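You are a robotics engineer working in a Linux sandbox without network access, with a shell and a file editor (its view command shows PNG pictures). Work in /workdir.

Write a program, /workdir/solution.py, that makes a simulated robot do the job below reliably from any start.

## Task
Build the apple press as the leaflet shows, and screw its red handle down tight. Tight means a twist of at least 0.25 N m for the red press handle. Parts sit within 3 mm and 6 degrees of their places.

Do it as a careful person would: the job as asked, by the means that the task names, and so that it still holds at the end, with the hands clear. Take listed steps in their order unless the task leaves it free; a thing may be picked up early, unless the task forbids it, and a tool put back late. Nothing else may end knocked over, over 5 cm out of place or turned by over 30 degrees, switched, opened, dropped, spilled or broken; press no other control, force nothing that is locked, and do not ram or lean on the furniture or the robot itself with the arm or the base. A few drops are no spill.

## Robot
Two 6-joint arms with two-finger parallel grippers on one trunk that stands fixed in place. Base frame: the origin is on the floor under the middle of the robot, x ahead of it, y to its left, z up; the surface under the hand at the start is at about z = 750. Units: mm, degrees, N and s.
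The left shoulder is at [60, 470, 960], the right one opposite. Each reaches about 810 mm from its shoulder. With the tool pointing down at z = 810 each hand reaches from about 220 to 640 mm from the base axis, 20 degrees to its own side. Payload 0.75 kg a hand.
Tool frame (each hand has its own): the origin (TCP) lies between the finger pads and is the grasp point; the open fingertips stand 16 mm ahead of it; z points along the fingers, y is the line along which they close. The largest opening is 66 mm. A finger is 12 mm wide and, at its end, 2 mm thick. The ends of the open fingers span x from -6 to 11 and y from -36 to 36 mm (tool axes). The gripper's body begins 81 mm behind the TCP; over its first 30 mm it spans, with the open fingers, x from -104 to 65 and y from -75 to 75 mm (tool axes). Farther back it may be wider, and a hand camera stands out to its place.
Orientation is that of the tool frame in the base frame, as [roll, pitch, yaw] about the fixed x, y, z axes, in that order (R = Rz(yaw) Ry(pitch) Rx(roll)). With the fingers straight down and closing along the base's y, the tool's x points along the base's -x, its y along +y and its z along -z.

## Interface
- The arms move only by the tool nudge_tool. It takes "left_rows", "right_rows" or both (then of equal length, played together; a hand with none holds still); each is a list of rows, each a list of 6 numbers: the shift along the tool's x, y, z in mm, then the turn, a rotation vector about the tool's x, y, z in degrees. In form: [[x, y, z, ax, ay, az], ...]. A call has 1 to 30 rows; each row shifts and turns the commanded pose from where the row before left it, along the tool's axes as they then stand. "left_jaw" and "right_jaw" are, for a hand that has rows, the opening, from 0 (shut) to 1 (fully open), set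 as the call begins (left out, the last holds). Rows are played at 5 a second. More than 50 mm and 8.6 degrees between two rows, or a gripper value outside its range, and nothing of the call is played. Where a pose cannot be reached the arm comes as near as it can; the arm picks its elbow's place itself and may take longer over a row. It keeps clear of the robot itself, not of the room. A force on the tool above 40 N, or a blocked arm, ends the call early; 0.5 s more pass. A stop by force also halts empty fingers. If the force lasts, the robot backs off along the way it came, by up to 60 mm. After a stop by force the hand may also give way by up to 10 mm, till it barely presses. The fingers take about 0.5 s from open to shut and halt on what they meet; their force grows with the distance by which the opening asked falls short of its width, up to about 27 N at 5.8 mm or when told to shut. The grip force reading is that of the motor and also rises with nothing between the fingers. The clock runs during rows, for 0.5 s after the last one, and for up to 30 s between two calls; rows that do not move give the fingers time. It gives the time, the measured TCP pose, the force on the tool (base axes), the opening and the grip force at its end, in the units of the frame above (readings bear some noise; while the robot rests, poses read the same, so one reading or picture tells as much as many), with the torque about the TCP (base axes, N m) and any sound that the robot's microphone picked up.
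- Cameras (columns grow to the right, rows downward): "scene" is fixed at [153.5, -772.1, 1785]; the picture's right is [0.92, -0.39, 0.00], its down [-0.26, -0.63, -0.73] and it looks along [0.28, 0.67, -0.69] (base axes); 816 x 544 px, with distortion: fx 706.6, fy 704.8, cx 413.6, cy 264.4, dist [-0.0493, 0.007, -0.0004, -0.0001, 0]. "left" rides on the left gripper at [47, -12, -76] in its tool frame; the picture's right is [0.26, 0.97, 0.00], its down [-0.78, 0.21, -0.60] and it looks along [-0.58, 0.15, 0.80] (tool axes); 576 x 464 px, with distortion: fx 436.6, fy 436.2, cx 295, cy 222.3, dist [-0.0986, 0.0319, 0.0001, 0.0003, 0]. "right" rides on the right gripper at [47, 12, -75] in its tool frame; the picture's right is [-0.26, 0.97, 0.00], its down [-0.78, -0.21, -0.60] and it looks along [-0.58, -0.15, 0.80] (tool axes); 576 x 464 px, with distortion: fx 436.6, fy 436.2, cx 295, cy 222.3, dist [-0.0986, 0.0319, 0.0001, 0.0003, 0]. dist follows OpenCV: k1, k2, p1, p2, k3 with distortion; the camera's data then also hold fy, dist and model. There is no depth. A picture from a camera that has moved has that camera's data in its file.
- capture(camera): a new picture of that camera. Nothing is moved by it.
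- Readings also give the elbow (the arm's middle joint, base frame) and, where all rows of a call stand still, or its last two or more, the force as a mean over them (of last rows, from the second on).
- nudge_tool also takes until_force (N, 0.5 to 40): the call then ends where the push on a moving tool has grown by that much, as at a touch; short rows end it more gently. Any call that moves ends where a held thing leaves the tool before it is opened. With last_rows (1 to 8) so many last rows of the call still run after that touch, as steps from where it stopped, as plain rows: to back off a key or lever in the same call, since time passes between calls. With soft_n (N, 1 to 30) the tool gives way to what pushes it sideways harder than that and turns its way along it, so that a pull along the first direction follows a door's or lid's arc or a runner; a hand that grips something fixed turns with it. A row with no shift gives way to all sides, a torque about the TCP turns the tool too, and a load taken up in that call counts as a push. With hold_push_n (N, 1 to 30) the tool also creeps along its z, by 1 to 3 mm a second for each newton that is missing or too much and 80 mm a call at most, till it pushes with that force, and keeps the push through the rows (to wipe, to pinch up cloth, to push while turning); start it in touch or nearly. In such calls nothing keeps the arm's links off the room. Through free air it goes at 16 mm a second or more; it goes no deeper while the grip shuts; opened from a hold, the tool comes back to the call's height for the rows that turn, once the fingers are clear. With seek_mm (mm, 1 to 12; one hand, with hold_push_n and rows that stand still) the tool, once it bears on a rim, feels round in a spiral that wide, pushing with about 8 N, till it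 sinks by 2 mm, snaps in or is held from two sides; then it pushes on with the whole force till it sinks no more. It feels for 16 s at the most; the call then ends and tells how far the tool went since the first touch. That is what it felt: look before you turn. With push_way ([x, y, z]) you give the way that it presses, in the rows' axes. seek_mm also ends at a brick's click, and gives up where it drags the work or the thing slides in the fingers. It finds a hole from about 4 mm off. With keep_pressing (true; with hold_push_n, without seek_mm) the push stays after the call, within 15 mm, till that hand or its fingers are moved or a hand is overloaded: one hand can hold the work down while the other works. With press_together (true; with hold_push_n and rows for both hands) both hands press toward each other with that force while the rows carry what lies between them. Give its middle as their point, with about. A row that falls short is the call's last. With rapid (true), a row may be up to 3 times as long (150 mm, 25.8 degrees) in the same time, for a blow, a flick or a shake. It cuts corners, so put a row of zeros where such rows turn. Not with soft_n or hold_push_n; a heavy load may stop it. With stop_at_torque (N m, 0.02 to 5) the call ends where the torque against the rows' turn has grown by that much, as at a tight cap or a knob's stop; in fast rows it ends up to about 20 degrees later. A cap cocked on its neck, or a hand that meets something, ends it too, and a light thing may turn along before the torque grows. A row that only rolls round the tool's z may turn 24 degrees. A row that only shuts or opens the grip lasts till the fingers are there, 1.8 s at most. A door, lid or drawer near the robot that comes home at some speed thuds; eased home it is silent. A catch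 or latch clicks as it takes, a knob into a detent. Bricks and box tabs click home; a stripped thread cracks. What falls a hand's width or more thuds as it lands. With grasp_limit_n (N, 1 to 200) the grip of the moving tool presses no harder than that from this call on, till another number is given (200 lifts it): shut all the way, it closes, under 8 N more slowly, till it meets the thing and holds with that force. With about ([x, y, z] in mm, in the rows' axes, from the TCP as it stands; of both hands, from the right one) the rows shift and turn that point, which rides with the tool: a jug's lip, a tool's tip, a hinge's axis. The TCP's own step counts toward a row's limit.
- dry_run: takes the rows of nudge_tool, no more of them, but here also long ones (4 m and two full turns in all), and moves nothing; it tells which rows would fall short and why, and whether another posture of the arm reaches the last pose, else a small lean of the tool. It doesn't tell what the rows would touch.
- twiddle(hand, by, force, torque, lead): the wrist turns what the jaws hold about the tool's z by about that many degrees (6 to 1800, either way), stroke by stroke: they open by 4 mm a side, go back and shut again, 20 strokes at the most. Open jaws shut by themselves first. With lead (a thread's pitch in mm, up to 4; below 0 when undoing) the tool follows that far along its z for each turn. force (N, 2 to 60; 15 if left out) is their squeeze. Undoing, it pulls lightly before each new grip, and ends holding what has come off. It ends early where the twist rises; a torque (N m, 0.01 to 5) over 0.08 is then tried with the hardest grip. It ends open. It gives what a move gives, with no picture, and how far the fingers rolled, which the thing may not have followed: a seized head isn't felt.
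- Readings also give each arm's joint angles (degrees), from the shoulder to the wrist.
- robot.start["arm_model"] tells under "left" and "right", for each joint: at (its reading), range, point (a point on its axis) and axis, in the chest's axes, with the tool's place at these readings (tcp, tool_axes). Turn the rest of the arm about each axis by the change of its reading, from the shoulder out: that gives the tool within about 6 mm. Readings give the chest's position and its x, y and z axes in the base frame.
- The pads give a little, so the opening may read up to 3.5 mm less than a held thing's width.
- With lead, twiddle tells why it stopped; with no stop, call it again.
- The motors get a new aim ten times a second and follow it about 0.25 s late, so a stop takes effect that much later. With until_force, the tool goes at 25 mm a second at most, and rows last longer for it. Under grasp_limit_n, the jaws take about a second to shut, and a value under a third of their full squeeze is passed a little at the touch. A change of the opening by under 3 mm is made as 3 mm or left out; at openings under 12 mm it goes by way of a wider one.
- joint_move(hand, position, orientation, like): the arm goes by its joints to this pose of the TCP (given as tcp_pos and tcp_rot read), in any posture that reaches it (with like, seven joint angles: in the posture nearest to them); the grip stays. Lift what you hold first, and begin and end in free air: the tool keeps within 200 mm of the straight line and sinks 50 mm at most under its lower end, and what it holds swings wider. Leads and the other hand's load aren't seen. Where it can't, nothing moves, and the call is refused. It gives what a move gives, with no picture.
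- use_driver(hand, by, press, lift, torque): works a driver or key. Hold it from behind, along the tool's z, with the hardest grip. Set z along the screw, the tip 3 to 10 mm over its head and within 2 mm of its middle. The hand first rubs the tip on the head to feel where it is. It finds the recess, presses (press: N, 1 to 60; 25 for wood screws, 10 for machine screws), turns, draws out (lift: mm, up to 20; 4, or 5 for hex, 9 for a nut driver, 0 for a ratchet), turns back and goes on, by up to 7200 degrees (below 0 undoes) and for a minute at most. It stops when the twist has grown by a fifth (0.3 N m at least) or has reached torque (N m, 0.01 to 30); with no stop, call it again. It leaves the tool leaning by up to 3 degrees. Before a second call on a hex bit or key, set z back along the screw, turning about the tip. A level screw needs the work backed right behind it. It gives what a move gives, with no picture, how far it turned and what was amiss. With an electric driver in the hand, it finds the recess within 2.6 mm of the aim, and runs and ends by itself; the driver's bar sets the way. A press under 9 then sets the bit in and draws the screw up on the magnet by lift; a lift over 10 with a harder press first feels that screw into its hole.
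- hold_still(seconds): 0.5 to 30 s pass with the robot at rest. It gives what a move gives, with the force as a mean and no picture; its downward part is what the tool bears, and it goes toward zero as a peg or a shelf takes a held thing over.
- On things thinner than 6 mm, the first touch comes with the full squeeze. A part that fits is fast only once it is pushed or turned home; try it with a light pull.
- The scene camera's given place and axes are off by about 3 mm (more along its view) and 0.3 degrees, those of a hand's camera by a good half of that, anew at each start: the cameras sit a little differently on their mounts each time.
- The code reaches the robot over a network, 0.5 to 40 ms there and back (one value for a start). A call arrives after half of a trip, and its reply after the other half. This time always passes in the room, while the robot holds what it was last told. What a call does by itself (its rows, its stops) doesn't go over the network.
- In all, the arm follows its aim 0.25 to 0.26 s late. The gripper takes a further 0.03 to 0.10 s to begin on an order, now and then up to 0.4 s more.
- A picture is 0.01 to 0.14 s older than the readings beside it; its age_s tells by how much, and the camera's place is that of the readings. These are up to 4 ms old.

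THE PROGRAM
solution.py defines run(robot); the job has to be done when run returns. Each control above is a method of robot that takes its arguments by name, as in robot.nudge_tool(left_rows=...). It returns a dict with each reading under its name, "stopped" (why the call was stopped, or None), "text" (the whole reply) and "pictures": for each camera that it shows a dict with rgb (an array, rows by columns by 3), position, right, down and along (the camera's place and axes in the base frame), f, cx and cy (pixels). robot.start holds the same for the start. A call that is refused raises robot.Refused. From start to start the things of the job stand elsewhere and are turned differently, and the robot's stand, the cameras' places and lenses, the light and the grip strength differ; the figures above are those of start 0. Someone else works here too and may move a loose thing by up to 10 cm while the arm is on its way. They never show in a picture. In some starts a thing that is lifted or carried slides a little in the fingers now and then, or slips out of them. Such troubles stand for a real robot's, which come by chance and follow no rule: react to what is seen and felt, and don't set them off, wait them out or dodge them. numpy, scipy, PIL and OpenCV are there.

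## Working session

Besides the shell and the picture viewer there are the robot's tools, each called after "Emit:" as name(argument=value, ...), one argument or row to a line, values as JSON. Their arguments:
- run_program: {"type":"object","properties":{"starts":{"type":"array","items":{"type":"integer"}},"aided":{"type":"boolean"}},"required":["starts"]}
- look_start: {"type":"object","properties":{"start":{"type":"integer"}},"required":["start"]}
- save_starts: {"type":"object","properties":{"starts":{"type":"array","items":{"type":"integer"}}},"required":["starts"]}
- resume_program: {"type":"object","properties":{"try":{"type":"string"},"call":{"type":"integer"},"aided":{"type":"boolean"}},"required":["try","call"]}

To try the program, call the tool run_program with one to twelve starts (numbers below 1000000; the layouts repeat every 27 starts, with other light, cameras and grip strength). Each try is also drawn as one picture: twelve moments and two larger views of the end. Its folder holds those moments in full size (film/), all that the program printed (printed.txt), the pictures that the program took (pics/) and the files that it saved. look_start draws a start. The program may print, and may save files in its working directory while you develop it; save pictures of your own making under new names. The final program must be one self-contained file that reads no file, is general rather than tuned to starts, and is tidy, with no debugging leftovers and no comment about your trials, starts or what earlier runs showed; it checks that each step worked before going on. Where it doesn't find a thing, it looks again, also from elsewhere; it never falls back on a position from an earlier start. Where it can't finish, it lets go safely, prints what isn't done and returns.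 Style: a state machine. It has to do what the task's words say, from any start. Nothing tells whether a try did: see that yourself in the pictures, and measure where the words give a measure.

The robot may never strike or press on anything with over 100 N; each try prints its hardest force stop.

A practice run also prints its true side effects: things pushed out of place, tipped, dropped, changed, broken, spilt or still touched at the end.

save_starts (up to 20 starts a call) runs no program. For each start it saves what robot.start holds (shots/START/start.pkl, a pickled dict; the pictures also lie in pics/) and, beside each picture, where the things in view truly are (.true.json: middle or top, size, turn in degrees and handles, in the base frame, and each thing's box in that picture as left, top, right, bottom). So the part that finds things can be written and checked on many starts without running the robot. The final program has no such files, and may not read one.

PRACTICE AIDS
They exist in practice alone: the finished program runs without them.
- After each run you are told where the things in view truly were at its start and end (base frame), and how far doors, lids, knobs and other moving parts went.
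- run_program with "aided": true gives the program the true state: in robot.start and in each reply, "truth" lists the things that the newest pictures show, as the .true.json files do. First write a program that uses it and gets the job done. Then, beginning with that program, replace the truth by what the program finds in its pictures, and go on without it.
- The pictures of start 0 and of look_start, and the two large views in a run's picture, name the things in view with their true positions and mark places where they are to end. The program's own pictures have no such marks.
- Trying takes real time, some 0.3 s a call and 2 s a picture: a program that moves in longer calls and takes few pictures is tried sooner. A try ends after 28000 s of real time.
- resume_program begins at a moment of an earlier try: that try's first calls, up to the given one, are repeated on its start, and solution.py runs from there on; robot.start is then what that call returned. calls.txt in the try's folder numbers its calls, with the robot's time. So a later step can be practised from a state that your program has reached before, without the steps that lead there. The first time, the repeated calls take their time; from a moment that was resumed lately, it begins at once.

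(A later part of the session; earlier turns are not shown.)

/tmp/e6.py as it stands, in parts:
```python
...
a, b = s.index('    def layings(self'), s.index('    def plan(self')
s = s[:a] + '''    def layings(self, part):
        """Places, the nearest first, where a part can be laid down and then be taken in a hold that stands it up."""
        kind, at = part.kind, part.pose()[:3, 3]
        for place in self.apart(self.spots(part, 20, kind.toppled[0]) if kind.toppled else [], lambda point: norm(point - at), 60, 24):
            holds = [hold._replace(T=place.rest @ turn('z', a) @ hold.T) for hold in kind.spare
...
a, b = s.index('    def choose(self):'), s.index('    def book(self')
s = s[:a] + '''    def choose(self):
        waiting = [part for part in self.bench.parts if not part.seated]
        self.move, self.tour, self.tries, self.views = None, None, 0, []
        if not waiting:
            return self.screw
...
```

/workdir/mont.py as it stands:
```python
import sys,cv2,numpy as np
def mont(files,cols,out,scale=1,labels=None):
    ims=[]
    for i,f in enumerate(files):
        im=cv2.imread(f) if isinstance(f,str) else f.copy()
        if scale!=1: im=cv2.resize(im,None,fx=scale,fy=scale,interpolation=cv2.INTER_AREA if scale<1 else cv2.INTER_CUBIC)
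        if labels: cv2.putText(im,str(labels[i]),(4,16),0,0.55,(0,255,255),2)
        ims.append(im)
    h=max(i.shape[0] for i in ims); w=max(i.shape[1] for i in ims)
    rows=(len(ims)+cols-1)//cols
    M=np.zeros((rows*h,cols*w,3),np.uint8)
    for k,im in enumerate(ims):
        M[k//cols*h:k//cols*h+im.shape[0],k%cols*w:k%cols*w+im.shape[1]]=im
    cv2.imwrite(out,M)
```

View /workdir/v/a.png

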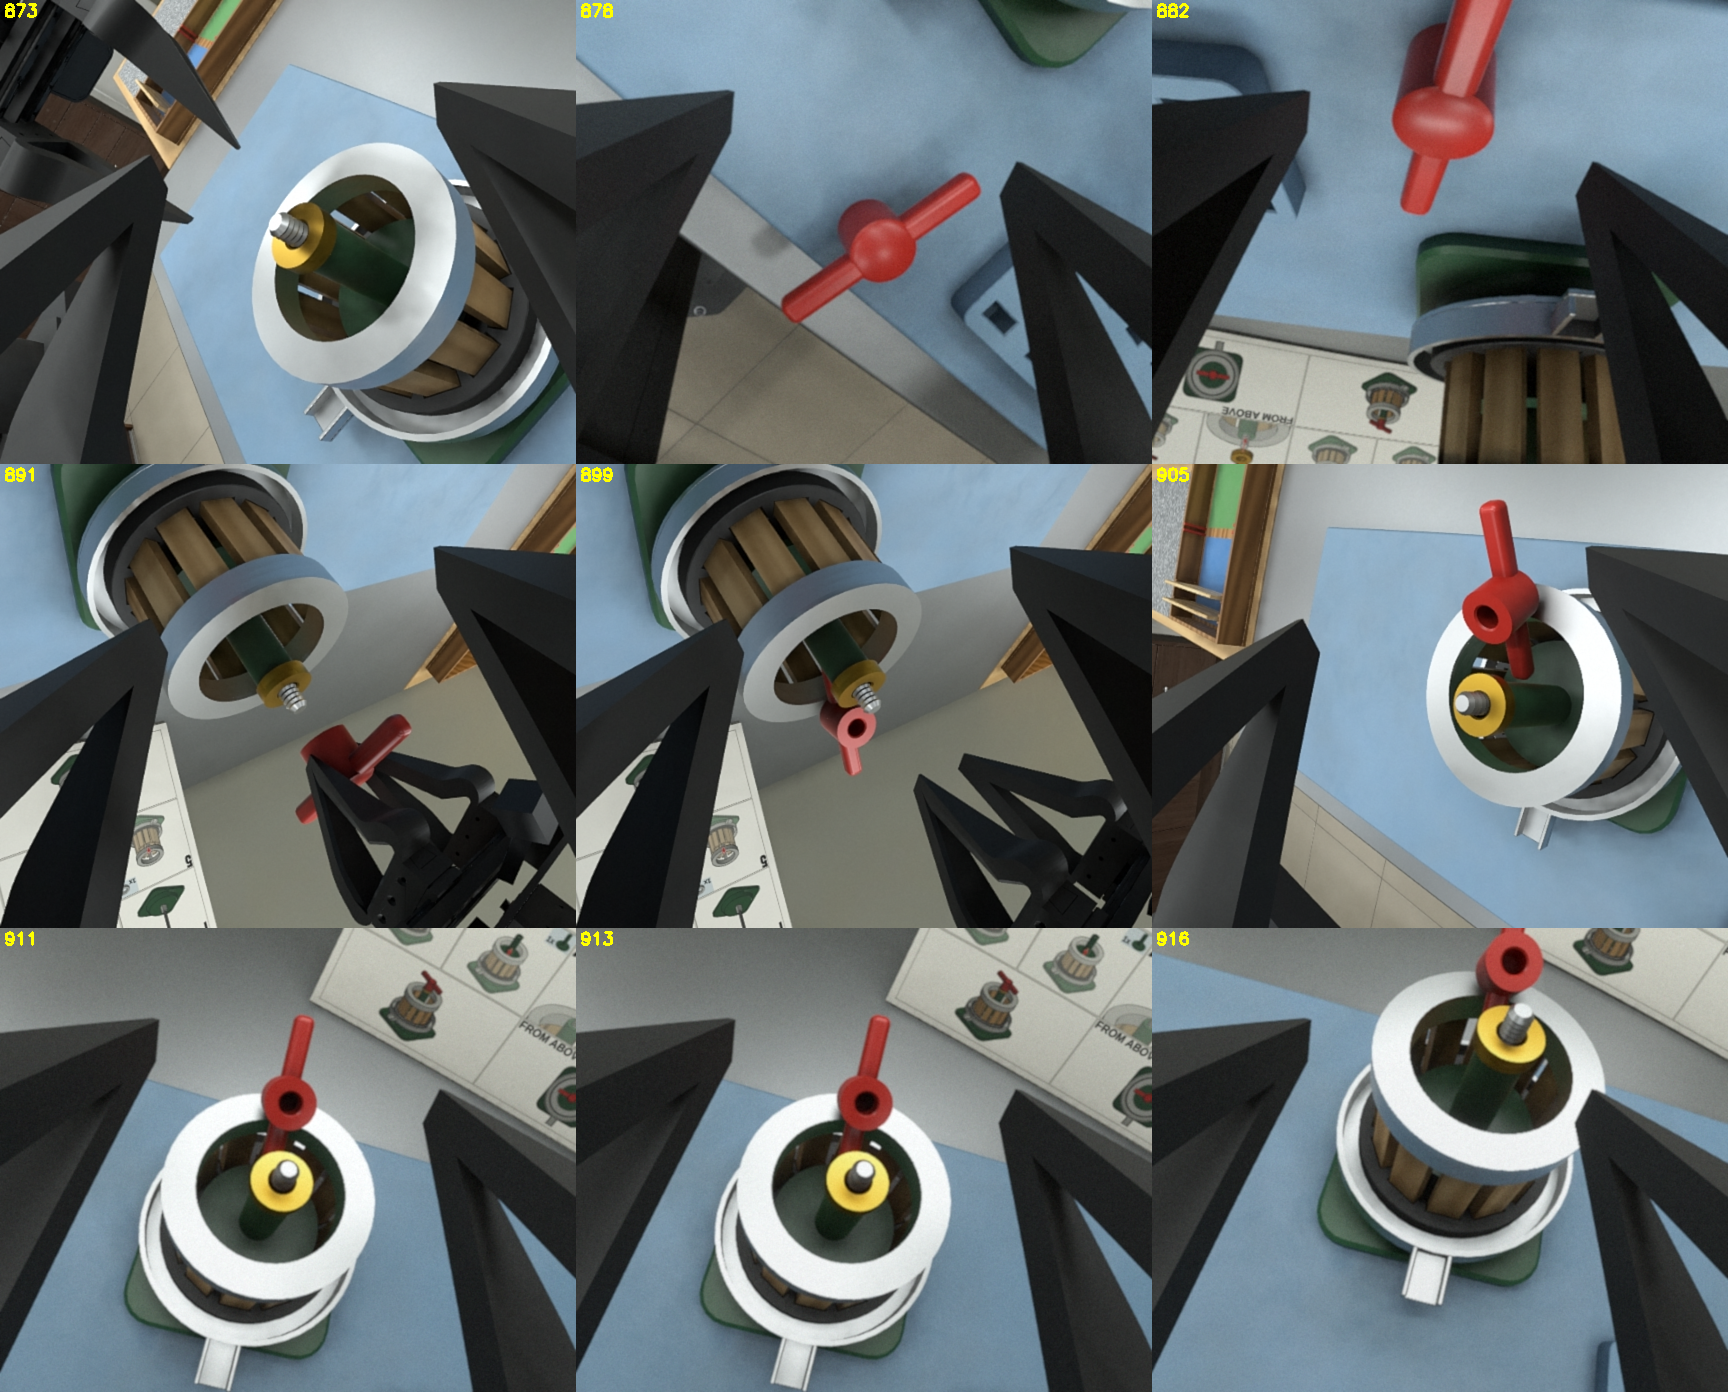

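```bash
cd /workdir; for f in runs/0{25,28,30}_start*/log.txt; do awk '/== choose seated 17/{on=1} /== choose seated 18/{exit} on && /move left handle.*final True/{for(i=1;i<=NF;i++) if($i=="lean") l=$(i+1)} on && /== align/{s=""; a=1} a && /see . handle|found . handle/{s=s" |"$5" "$6" "$8; sub(/.*off/,""); sub(/sd.*/,""); s=s $0} a && /glide/{g=$0; sub(/.*miss/,"",g); if (/push3/) s=s" PUSH" g} a && /height/{s=s" h"$3} a && /placed/{p=$0; sub(/.*placed/,"",p); print "lean" l, s, "P" p; a=0}' $f | sed -E 's/\[ +/[/g; s/  +/ /g; s/\. / /g; s/\.\]/]/g; s/push3//' | sed "s/^/$(echo $f | cut -c15-17) /" | cut -c1-190; done
```

```text
100 lean |n102 s0.93 d320 [1.4 -0.7 0.2 0.4 -0.3 1.3] PUSH [0.1 0.9 -1 ] [0.2 -0.2 0.4]  F [2 0 9] w11.2 h-1.1 |n106 s0.97 d337 [-0.5 -0.2 -0.1 -0.2 -0.2 -0.6] P [-0.2 -0.1 -0 -0.2 -0.2 -0.6
100 lean12 |n76 s0.88 d241 [-0.8 -0.7 -0.2 -0.4 -0.7 -0.4] PUSH [1 0.4 0.3] [-0.2 -0.5 0.1]  F [8 -4 2] w28.5 h0.3 |n103 s0.87 d249 [-0.8 -0.7 0.1 -0.6 -0.2 0.2] P [-0.6 -0.5 0.2 -0.6 -0.3 0
101 lean12 |n57 s0.90 d295 [0.6 0.7 -0.5 -0.1 -0 0.2] |n78 s0.86 d110 [-0.3 -0.3 0.6 -0.2 -0.2 -0.1] PUSH [0.3 0.4 0.1] [0.2 -0.1 -0 ]  F [2 -2 11] w28.6 h0.1 |n99 s0.90 d311 [0.6 0.7 -0.6 0
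102 lean22 |n82 s0.85 d244 [0.6 -1.5 0.3 -0.2 -0.7 0 ] PUSH [1.3 0.7 -0.2] [-0.2 -0.1 -0.2]  F [1 1 8] w28.4 h-0.2 |n108 s0.90 d249 [-0.5 -0.9 -0.2 -0.4 -0.3 -0.1] P [-0.3 -0.6 -0.1 -0.4 -0.
103 lean22 |n71 s0.90 d289 [-0.3 0.5 0.5 0.5 0.1 0.5] PUSH [-0.1 0.6 -0.4] [-0.2 0.1 0.1]  F [-2 2 6] w28.4 h-0.4 |n127 s0.95 d310 [-0.3 0.6 -0.4 -0 -0.4 -0.3] P [-0.3 0.5 -0.2 -0 -0.4 -0.3]
104 lean12 |n54 s0.92 d297 [0.7 0.7 0.3 0.2 0 0.4] |n76 s0.83 d110 [-0.5 -0.6 0.4 -0.7 -0.2 -0.1] PUSH [0.1 0.4 0.3] [-0.1 -0.1 0.1]  F [0 0 9] w28.6 h0.3 |n93 s0.92 d309 [0 0.2 -0.1 0.2 0.5
105 lean0 |n67 s0.86 d239 [-0.1 0.5 1.4 -0.5 -0.2 -0.2] PUSH [0.5 -0.1 1.7] [0.1 -0.1 -0.2]  F [4 -4 0] w28.5 h1.7 |n108 s0.93 d250 [0.7 0.7 -0.4 -0.1 0 -0.3] P [0.5 0.5 -0.3 -0.2 0 -0.3]
106 lean0 |n62 s0.85 d305 [-4.9 -0.1 1.1 0.5 0.9 0.2] |n80 s0.90 128.6[772] found l handle n80 s0.90 [482 128.6 956.3] yaw -149.7 tilt 2.3 PUSH [0.3 -0.1 1.5] [-0.3 0 -0.2]  F [1 -1 -2] w28.
107 lean12 |n97 s0.84 d243 [0.7 -0.8 0.4 0.2 0.3 -0.8] PUSH [0.6 0.7 -0.2] [0.1 0.1 0.5]  F [0 -1 6] w28.4 h-0.2 |n110 s0.93 d250 [-0.4 -1.6 -0.3 -0.1 0.2 0.5] P [-0.3 -1.1 -0.2 -0.1 0.2 0.5
108 lean12 |n73 s0.83 d243 [0.2 0.4 1.5 -0.3 -0.1 -0.1] PUSH [0.5 0.3 -0 ] [0.1 0 0.4]  F [1 0 4] w28.6 h-0.0 |n107 s0.89 d250 [0.3 0.8 -0 0.7 0 0.3] P [0.2 0.6 0.1 0.7 0.1 0.3]
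109 lean0 |n63 s0.88 d234 [0.6 1 0.5 0.3 -0.2 -0.4] |n79 s0.88 d106 [-0.5 -0.4 0.4 0.4 0.3 0.4] PUSH [0.5 0.5 -0.1] [0.1 -0.1 0 ]  F [0 0 10] w28.3 h-0.1 |n111 s0.92 d248 [0.6 1 -0.5 -0.4 0.
110 lean12 |n79 s0.89 d298 [-1.3 -0.7 -0.7 -0 0.3 -0.1] PUSH [0.2 0.6 -0.6] [0 0 0.1]  F [3 -2 10] w28.4 h-0.6 |n112 s0.96 d310 [-0.3 -0.6 -0.5 0.5 -0.1 1.2] P [-0.2 -0.4 -0.3 0.4 -0.1 1.2]
111 lean12 |n65 s0.90 d235 [0.7 1.5 -0.5 0.5 -0.4 2.9] PUSH [0.1 1.2 -0.3] [-0.2 0.3 0.5]  F [5 -4 0] w28.3 h-0.4 |n108 s0.92 d251 [0.4 1.5 -0.5 -0 0 4.2] P [0.2 1.2 -0.3 -0.1 0 4.1]
112 lean0 |n56 s0.88 d300 [1.1 1.2 0.7 0.4 -0.8 -0 ] |n79 s0.79 d110 [-0.3 -0.7 0.6 -0.7 0.5 0.1] PUSH [0.5 0.8 -0.3] [0.1 -0.1 0.1]  F [3 -2 10] w28.3 h-0.3 |n108 s0.94 d321 [0.4 0.6 -0.5 -
113 lean12 |n69 s0.85 d240 [0.3 -0.7 0.4 0.2 -0.2 -0.3] PUSH [1 1.1 -0.1] [-0.2 0 0.3]  F [1 -1 7] w28.6 h-0.1 |n105 s0.84 d253 [-0.8 -1.7 -0.4 -0.6 0 0.9] P [-0.5 -1.4 -0.2 -0.6 -0 0.9]
114 lean12 |n72 s0.80 d245 [-0.8 -0.4 0.8 0.6 -0.2 -0.1] PUSH [0.2 0.4 0.4] [-0.5 -0.2 0.2]  F [8 -6 2] w28.5 h0.4 |n104 s0.93 d251 [-0.9 -0.4 -0.3 -0.4 -0.3 -0.4] P [-0.7 -0.2 -0.2 -0.3 -0.sed: -e expression #1, char 9: unknown option to 's'
sed: -e expression #1, char 9: unknown option to 's'
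sed: -e expression #1, char 9: unknown option to 's'
sed: -e expression #1, char 9: unknown option to 's'
sed: -e expression #1, char 9: unknown option to 's'
sed: -e expression #1, char 9: unknown option to 's'
sed: -e expression #1, char 9: unknown option to 's'
sed: -e expression #1, char 9: unknown option to 's'
sed: -e expression #1, char 9: unknown option to 's'
sed: -e expression #1, char 9: unknown option to 's'
sed: -e expression #1, char 9: unknown option to 's'
sed: -e expression #1, char 9: unknown option to 's'
sed: -e expression #1, char 9: unknown option to 's'
sed: -e expression #1, char 9: unknown option to 's'
sed: -e expression #1, char 9: unknown option to 's'
sed: -e expression #1, char 9: unknown option to 's'
sed: -e expression #1, char 9: unknown option to 's'
sed: -e expression #1, char 9: unknown option to 's'
sed: -e expression #1, char 9: unknown option to 's'
sed: -e expression #1, char 9: unknown option to 's'
sed: -e expression #1, char 9: unknown option to 's'
```

```bash
cd /workdir; ls runs/031_start121/pics | grep png | sort -n | awk -F_ '$1>740 && $1<1080' | tr '\n' ' '; python3 - <<'EOF'
import cv2,glob,os
from mont import mont
fs=sorted(glob.glob('runs/031_start121/pics/*.png'),key=lambda f:int(os.path.basename(f).split('_')[0]))
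fs=[f for f in fs if 775<int(os.path.basename(f).split('_')[0])<1080][:36:3]
mont([cv2.resize(cv2.imread(f),(432,348),interpolation=cv2.INTER_AREA) for f in fs],4,'/workdir/v/a.png',1,[os.path.basename(f)[:-4] for f in fs])
EOF
```

```text
743_right.png 753_left.png 764_left.png 768_left.png 777_left.png 788_left.png 792_left.png 799_left.png 810_left.png 814_left.png 822_left.png 834_left.png 838_left.png 844_left.png 852_left.png 856_left.png 863_left.png 874_left.png 878_left.png 883_left.png 895_left.png 899_left.png 904_left.png 915_left.png 919_left.png 924_left.png 935_left.png 939_left.png 945_left.png 957_left.png 961_left.png 969_left.png 980_left.png 984_left.png 991_left.png 999_left.png 1006_left.png 1010_left.png 1021_right.png 1034_right.png 1040_left.png 1045_left.png 1055_right.png 1066_right.png 1071_left.png 1074_left.png 
```

```bash
cd /workdir && cmp solution.py bak/final_a.py && echo same && ls && ls v | head
```

```text
same
bak
build.py
bundle.py
cal.pkl
dev.py
devtail.py
devv.py
e1.py
ed.py
ex1.py
ex2.py
ex3.py
ex4.py
exb.py
hk1.py
hk2.py
hk3.py
hk_pan.py
kin.py
lg.sh
lowers.py
mk.sh
ml.sh
mock.py
mont.py
off.py
p1.py
p2.py
p3.py
p4.py
p5.py
pics
plot.py
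pr.sh
runs
shots
show.py
solution.py
src
standT.pkl
start0
t1.py
t10.py
t11.py
t12.py
t13.py
t14.py
t15.py
t16.py
t17.py
t18.py
t19.py
t2.py
t20.py
t21.py
t22.py
t23.py
t24.py
t25.py
t26.py
t27.py
t28.py
t29.py
t3.py
t30.py
t31.py
t4.py
t40.py
t41.py
t42.py
t43.py
t44.py
t45.py
t5.py
t6.py
t7.py
t7b.py
t8.py
t9.py
v
1.png
2.png
a.png
b.png
c.png
plan1.txt
plan2.txt
sc0.png
sc1.png
sc2.png
```

View /workdir/v/a.png

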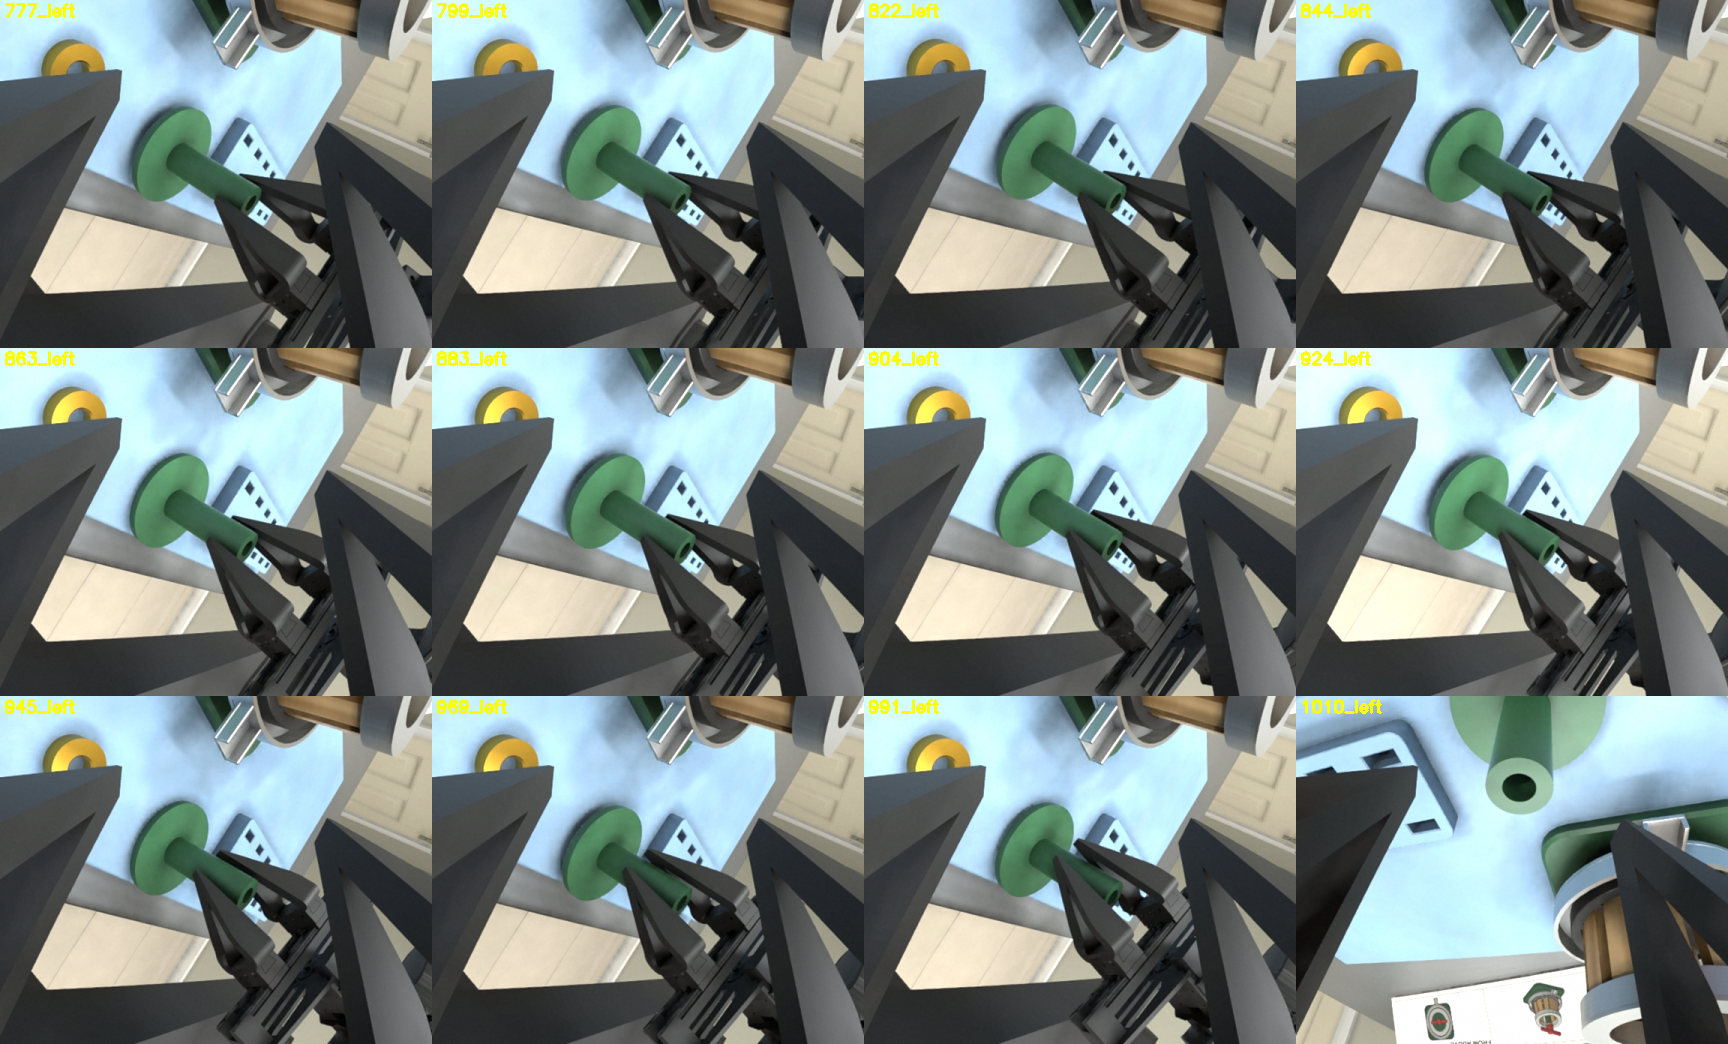

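```bash
cd /workdir && wc -l src/*.py && sed -n 1,420p src/j_job.py
```

```text
   233 src/a_geom.py
   181 src/b_parts.py
   306 src/c_vision.py
   113 src/d_kinematics.py
    85 src/e_belief.py
   236 src/f_arm.py
   404 src/g_bench.py
   240 src/h_find.py
   268 src/i_plan.py
   494 src/j_job.py
     5 src/z_run.py
  2565 total


# ---------------------------------------------------------------- the job

IN_HAND = (1.4, 0.4, 1.6, 0.7, 2.5, 0.7)
SLID = (5.0, 0.5, 6.0, 0.5, 10.0, 0.5)
TRIES, STROKES = 24, 24
OVER_BAR, SHORT, STROKE_END, TWIST = 42.0, 30.0, 120.0, 0.62


class Job:
    """A state machine: each state is a method that does one step, checks it and gives the next state."""

    def __init__(self, robot):
        self.bench = Bench(robot)
        self.finder, self.planner = Finder(self.bench), Planner(self.bench)
        self.part = self.move = self.tour = None
        self.tries, self.views = 0, []
        self.strokes, self.tight = 0, False

    def run(self, state):
        while state:
            try:
                state = state()
            except Exception as trouble:
                print(f'{state.__name__}: {trouble}')
                self.tries += 1
                state = self.recover if self.tries < TRIES else self.give_up if self.tries < TRIES + 4 else None
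        undone = [part.name for part in self.bench.parts if not part.seated]
        if undone:
            print('Not in place: ' + ', '.join(undone) + '.')
        print('The press is built and its handle is tight.' if self.tight else 'The handle is not screwed tight.')

    # ------------------------------------------------------------ getting to know the table

    def survey(self):
        bench, finder = self.bench, self.finder
        fixed = [bench.stand, bench.mat, bench.rack]
        for picture, camera in finder.tour():
            for thing in fixed + bench.parts:
                if thing.T is None and thing.name != 'stave':
                    finder.spot(picture, camera, thing, finder.area(), 0.95 if camera is bench.scene else 1.2)
            if all(thing.T is not None for thing in fixed):
                return self.calibrate
        raise Trouble('the stand, the mat or the rack is not found')

    def calibrate(self):
        """Each hand looks at the fixed things from several sides, which shows its joints' errors."""
        bench = self.bench
        for arm in bench.arms:
            earlier = []
            for mark in (bench.stand, bench.rack) * 2 + (bench.stand,):
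                if bench.view(arm, mark, (240, 300, 370), earlier):
                    bench.look(arm.camera)
                    earlier.append(arm.q)
        return self.choose

    # ------------------------------------------------------------ one part after the other

    def choose(self):
        waiting = [part for part in self.bench.parts if not part.seated]
        self.move, self.tour, self.tries = None, None, 0
        self.views, self.planner.shunned, self.finder.dismissed = [], [], []
        if not waiting:
            return self.screw
        self.part = waiting[0]
        return self.plan if self.part.name == 'stave' else self.inspect if self.part.T is not None else self.search

    def berths(self):
        """The places into which the part may have fallen by itself."""
        return self.planner.seats(self.part) + self.planner.holes(self.part) * (self.part.name == 'stave')

    def book(self, place):
        """Notes that the part is in a place, and gives the next state."""
        if self.part.name == 'stave' and place.parent is not self.bench.mat:
            self.part.put(place.parent, place.T, IN_SLOT)
        self.part.seated = place.final
        return self.choose if place.final else self.plan

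    def inspect(self):
        """A close look at the part, to see how it lies and what lies by it."""
        bench, finder, part = self.bench, self.finder, self.part
        at = part.pose()[:3, 3]
        near = 140 + 1.1 * part.kind.shape.radius + np.array([0, 35])
        ways = itertools.product((near, near + 90), (bench.nearer(at), bench.other(bench.nearer(at))))
        arm = next((arm for distances, arm in ways if bench.view(arm, part, distances, self.views)), None)
        if arm:
            self.views.append(arm.q)
            picture = bench.look(arm.camera)
            finder.review(picture, arm.camera, at, part)
            sure = (part.parent is not bench.top and finder.confirm(picture, arm.camera, part)
                    or part.name != 'stave' and finder.spot(picture, arm.camera, part, finder.area(at)))
            if sure or finder.retrieve(picture, arm.camera, part, finder.area(at), self.berths()):
                if part is bench.hoop:
                    finder.tell_faces(picture, arm.camera, part)
                return self.found if sure or len(self.views) > 1 else self.inspect
        part.lose()
        return self.search

    def found(self):
        return next((self.book(berth) for berth in self.berths() if berth.holds(self.part)), self.plan)

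    def search(self):
        """Looks on for a part whose place is not known; a stave that is not found soon is left till the last."""
        finder, part = self.finder, self.part
        self.spend()
        self.tour, self.views = self.tour or finder.tour(part.near), []
        for looks, (picture, camera) in enumerate(self.tour):
            if (finder.retrieve(picture, camera, part, finder.area(finder.focus(camera), 220), self.berths())
                    or part.name != 'stave' and finder.spot(picture, camera, part, finder.area(), 1.05)):
                return self.inspect
            if looks > 5 and self.likes():
                return self.plan
        self.tour, finder.dismissed = None, []
        raise Trouble(f'the {part.name} is not found')

    def spend(self):
        """Counts a try at the present part."""
        self.tries += 1
        if self.tries >= TRIES:
            raise Trouble(f'too many tries at the {self.part.name}')

    def likes(self):
        """The parts of the present kind that wait in a known place."""
        return [part for part in self.bench.parts if part.name == self.part.name and not part.seated and part.T is not None]

    def plan(self):
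        """Chooses the next move; a stave that lies about comes before those in the rack."""
        self.spend()
        racked = [part for part in self.likes() if part.parent is self.bench.rack]
        groups = [[part] for part in self.likes() if part not in racked] + [racked] * bool(racked)
        if not groups:
            return self.search
        self.move = next(filter(None, (self.planner.plan(parts) for parts in groups)), None)
        if self.move is None:
            self.part = groups[0][0]
            if self.part.parent is self.bench.mat and 8 < self.tries < 12:
                self.finder.dismiss(self.part)
            raise Trouble(f'no way to take the {self.part.name} to its place')
        self.part, self.views, self.tour = self.move.part, [], None
        return self.approach

    def approach(self):
        """Takes the hand over the part for a last look at it."""
        bench, finder, move = self.bench, self.finder, self.move
        arm, part = move.arm, move.part
        at = part.pose()[:3, 3]
        hover = joints_like(arm.side, part.pose() @ move.grasp @ shift(z=-BACK_OFF), move.pick_posture)
        wide = bench.clearance(arm, hover[None], bench.obstacles(), WIDEST)[0] > 8
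        way = np.linspace(move.pick_posture, move.place_posture, 6)
        bench.visit(arm, hover, WIDEST if wide else move.opening, way)
        picture = bench.look(arm.camera)
        if not bench.measure(picture, arm.camera, part).good:
            raise Trouble(f'the {part.name} is not where it was')
        return self.plan if finder.review(picture, arm.camera, at, part) else self.grasp

    def take(self, opening):
        """Goes in with the jaws this wide, and shuts them on the part."""
        move = self.move
        arm, part = move.arm, move.part
        tool = part.pose() @ move.grasp
        self.bench.open(arm, opening)
        arm.settle(tool @ shift(z=-BACK_OFF), tool @ shift(z=-22), within=2.5)
        arm.settle(tool, within=1.3)
        arm.jaws(0)
        if not move.width - 4.5 < arm.opening < move.width + 3 or arm.opening < 0.6:
            arm.jaws(opening)
            raise Trouble(f'the fingers missed the {part.name}')
        part.put(arm, inv(move.grasp), self.play(IN_HAND), move.grasp)
        arm.held, move.width = part, arm.opening
        return tool

    def grasp(self):
        """Takes the part and lifts it; from under the pan or its spout it is first drawn out."""
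        way = self.bench.way_out(self.part, LIFT)
        tool = pose(way) @ self.take(self.move.opening)
        self.shift_held(*[tool] * bool(way.any()), shift(z=LIFT) @ tool)
        return self.carry

    def play(self, spread):
        """How loosely a part sits in the fingers: the farther off its middle it is held, the more it droops."""
        droop = 0.08 * abs(inv(self.move.grasp)[1, 3]) + 1.0 * (self.part.name != 'stave')
        return np.add(spread, (0, 0, 0, droop, droop / 3, droop / 3))

    def tool(self, height, offset=np.eye(4)):
        """The tool's pose that puts the held part this high over its place."""
        return self.move.place.pose() @ shift(z=height) @ offset @ self.move.place.rest @ inv(self.part.T)

    def hover(self, height, within):
        self.move.arm.settle(self.tool(height), within=within, point=self.part.T[:3, 3])

    def height(self):
        return self.move.place.offset(self.part)[2, 3]

    def holding(self):
        return self.move.arm.opening > max(0.5 * self.move.width, self.move.width - 5)

    def shift_held(self, *targets, **options):
        stopped = self.move.arm.glide(*targets, step=7, **options)
        if not self.holding():
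            raise Trouble(f'the {self.part.name} has left the fingers')
        if stopped:
            raise Trouble(f'the {self.part.name} has met something')

    def postures(self, *heights):
        return [joints_like(self.move.arm.side, self.tool(height), self.move.place_posture) for height in heights]

    def carry(self):
        """Takes the part over its place."""
        over, down = self.postures(self.move.place.rise, self.move.drop)
        self.bench.travel(self.move.arm, over, [down])
        if not self.holding():
            raise Trouble(f'the {self.part.name} has left the fingers')
        return self.post

    def post(self):
        """Takes the other hand to where it can watch the part go down."""
        bench, arm, place = self.bench, self.move.arm, self.move.place
        heights = (place.rise, place.gates[-1] + 8, self.move.drop)
        postures = self.postures(*heights)
        cases = [(self.part, place.pose() @ shift(z=height) @ place.rest, arm.bodies(q))
                 for height, q in zip(heights[:2], postures)]
        cases.append((place.parent, place.parent.pose(), arm.bodies(postures[0])))
        leaving = joints_like(arm.side, self.tool(0) @ shift(z=-BACK_OFF), postures[2])
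        q = bench.viewpoint(bench.other(arm), cases[:2 + (place.parent is not bench.mat)], (200, 250, 310, 380),
                            arm.bodies(postures[2]) + arm.bodies(leaving, WIDEST), self.views)
        if q is None:
            raise Trouble(f'no view of the held {self.part.name}')
        self.views.append(q)
        bench.visit(bench.other(arm), q)
        return self.lower if self.move.stalls else self.align

    def watch(self):
        """Measures the held part with the other hand's camera and, if that shows little of it, with the hand's own.

        Gives the other hand's picture, or None if the part is not seen.
        """
        bench, part, arm = self.bench, self.part, self.move.arm
        pictures, seen = [], 0
        for camera in [bench.other(arm).camera] + [arm.camera] * int(arm.opening > 15):
            if seen < 65:
                pictures.append(bench.look(camera))
                fit = bench.track(pictures[-1], camera, part, self.play(SLID), inv(part.T), 24)
                seen += fit.count * fit.good
        return pictures[0] if seen else None

    def align(self):
        """Sees how the part sits in the fingers, and that its place is still free."""
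        bench, move = self.bench, self.move
        picture = self.watch()
        if picture is None:
            raise Trouble(f'the held {self.part.name} is not seen')
        slid = twist(self.part.T @ move.grasp)
        crowded = not move.place.final and self.finder.review(picture, bench.other(move.arm).camera,
                                                              move.place.pose()[:3, 3], self.part)
        if crowded or norm(slid[:3]) > 5 or norm(slid[3:]) > 8:
            return self.redirect
        self.hover(move.place.rise, 2.0)
        return self.lower

    def redirect(self):
        """Finds the way on for the part as it now sits in the fingers: as before or, after many tries, aside."""
        place = self.move.place
        self.spend()
        again = [place] * (len(self.views) < 4 and self.planner.free(self.part, place))
        onward = self.planner.onward(self.move, again) or self.planner.aside(self.move)
        if onward is None:
            raise Trouble(f'no place for the held {self.part.name}')
        if onward.place.final != place.final:
            self.views = []
        self.move = onward
        return self.carry

    def sink(self, height, push=0.0):
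        """Lowers the part in stages, the first a short one; False where the hand is held up."""
        for stage in np.r_[np.arange(self.height() - 12, height + 9, -30), height]:
            for _ in range(2):
                self.shift_held(self.tool(stage), push=push * (stage == height), free=stage > self.move.drop)
                if self.height() < stage + 4:
                    break
            else:
                return False
        return True

    def wiggle(self, height):
        """Works the part about a little under a light push; True once it has gone down."""
        for reach in (1.5, 3.0):
            level = self.height() - 5
            offsets = [small(reach * np.r_[c, s, 0, s / 2, -c / 2, 2 * c * s]) for c, s, _ in circle(1, 0, 8)]
            self.shift_held(*[self.tool(level, offset) for offset in offsets], free=False)
            if self.height() < level + 2 and self.sink(height, 3):
                return True
        return False

    def lower(self):
        """One leg down: lines the part up at a gate, and lowers it to the next or into its place."""
        move, height = self.move, self.height()
        gates = [gate for gate in move.place.gates if gate < height + 22]
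        if not gates or move.stalls and gates[0] < height:
            gates.insert(0, height + 5)
        goal = gates[1] + 6 if gates[1:] else move.drop
        if move.stalls:
            self.shift_held(shift(z=gates[0] - height) @ move.arm.pose(), free=False)
            self.watch()
        self.hover(gates[0], 0.9)
        down = self.sink(goal, 3 * (not gates[1:])) or self.wiggle(goal)
        may_pivot = norm(move.grasp[:2, 3]) > 30 and move.place.final
        if (gates[1:] or may_pivot or not down) and self.watch():
            down = self.height() < goal + 4 + 4 * len(gates[1:]) and tilt_of(move.place.offset(self.part)) < 6
        if not down:
            raise Trouble(f'the {self.part.name} is held up {self.height():.0f} mm over its place')
        move.stalls = 0
        return self.lower if gates[1:] else self.release

    def release(self):
        move = self.move
        arm = move.arm
        arm.glide(arm.pose(), free=False)
        arm.jaws(release_opening(move.width + 1))
        arm.held = None
        self.part.put(move.place.parent, move.place.T @ move.place.rest, (0.8, 0.8, 3, 1.2, 1.2, 2))
        arm.glide(arm.pose() @ shift(z=-BACK_OFF), step=6)
        return self.check

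    def check(self):
        """Looks whether the part is in its place; from elsewhere too, if it does not seem so."""
        bench, part, place = self.bench, self.part, self.move.place
        arm, self.views = bench.other(self.move.arm), []
        for attempt in range(3):
            if attempt:
                part.put(place.parent, place.T, (1, 1, 5, 3, 3, 3))
                bench.park(bench.other(arm))
                bench.view(arm, part, (200, 250, 310), self.views)
            self.views.append(arm.q)
            good = bench.track(bench.look(arm.camera), arm.camera, part, COCKED).good
            if good and place.holds(part):
                return self.book(place)
            if not place.final:
                return self.inspect
            arm = bench.other(arm) if attempt else arm
        off = place.offset(part)
        if good and norm(off[:2, 3]) < 6 and self.tries < TRIES / 2:
            return self.reseat
        if good and norm(off[:3, 3]) < 6:
            return self.book(place)
        raise Trouble(f'the {part.name} is not in its place')

    def reseat(self):
        """Takes hold of a part that has not gone all the way down, to work it home."""
        move = self.move
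        self.spend()
        opening = release_opening(move.width + 3)
        hover = self.part.pose() @ move.grasp @ shift(z=-BACK_OFF)
        self.bench.visit(move.arm, joints_like(move.arm.side, hover, move.place_posture), opening)
        self.take(opening)
        self.views, move.stalls = [], 1
        return self.post

    # ------------------------------------------------------------ the handle

    def fork(self):
        """The tool's pose, unrolled, with its open fingers astride the handle; it leans only as far as it must."""
        left = self.bench.left
        at = apply(self.bench.handle.pose(), (0, 0, BAR))
        out = at - SHOULDERS['left']
        for lean in range(0, 31, 2):
            F = pose(at) @ turn('z', np.arctan2(out[1], out[0]) / RAD) @ turn('y', 180 - lean)
            F = F @ shift(z=35 * np.sin(lean * RAD) - 2)
            if left.slack(joints_for('left', np.array([F, F @ shift(z=-OVER_BAR)]), False)).min() > 14 - lean / 3:
                return F
        raise Trouble('the handle is out of reach')

    def astride(self, F):
        """The roll at which the fingers can go down on both sides of the bar, a little short of it."""
        x, y, _ = self.bench.handle.pose()[:3, 0] @ F[:3, :3]
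        return wrap(np.arctan2(y, x) / RAD + 60 - SHORT - STROKE_END + 160, 180) + STROKE_END - 160

    def rolled(self, F):
        return yaw_of(inv(F) @ self.bench.left.pose())

    def gap(self):
        """Looks at the handle; gives its height over the washer."""
        bench = self.bench
        if not any([self.finder.confirm(bench.look(arm.camera), arm.camera, bench.handle) for arm in bench.arms]):
            raise Trouble('the handle is not seen on the spindle')
        return (inv(bench.stand.pose()) @ bench.handle.pose())[2, 3] - SCREWED

    def screw(self):
        """Takes the open hand over the handle."""
        bench = self.bench
        F = self.fork()
        bench.visit(bench.left, joints_for('left', F @ turn('z', self.astride(F)) @ shift(z=-OVER_BAR), False))
        return self.stroke

    def stroke(self):
        """Half a turn: the fingers go down astride the bar and push it round; near the end, step by step."""
        bench, arm, handle = self.bench, self.bench.left, self.bench.handle
        gap, F = self.gap(), self.fork()
        self.strokes += 1
        if self.strokes > STROKES:
            self.tries = TRIES
            raise Trouble('the handle does not go down')
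        start = at = self.rolled(F) + wrap(self.astride(F) - self.rolled(F), 180)
        arm.settle(F @ turn('z', at) @ shift(z=-OVER_BAR), F @ turn('z', at), within=2)
        borne = 0.0
        while at < STROKE_END and borne < TWIST:
            step = 3 if borne > 0.2 else 12 if gap < 1.8 else 360
            at, before = min(at + step, STROKE_END), at
            borne = arm.roll(F, before, at, stop_at_torque=1.5 * TWIST)
        at = self.rolled(F)
        turned = max(0, at - start - SHORT)
        T = inv(bench.stand.pose()) @ handle.pose()
        T = shift(z=T[2, 3] - PITCH * turned / 360) @ turn('z', yaw_of(T) - turned)
        handle.put(bench.stand, T, (0.3, 0.3, 0.6, 1, 1, 8))
        arm.glide(F @ turn('z', at - SHORT), F @ turn('z', at - SHORT) @ shift(z=-OVER_BAR))
        if borne >= TWIST:
            return self.finish
        F = self.fork()
        arm.roll(F @ shift(z=-OVER_BAR), at - SHORT, self.astride(F))
        return self.stroke
```

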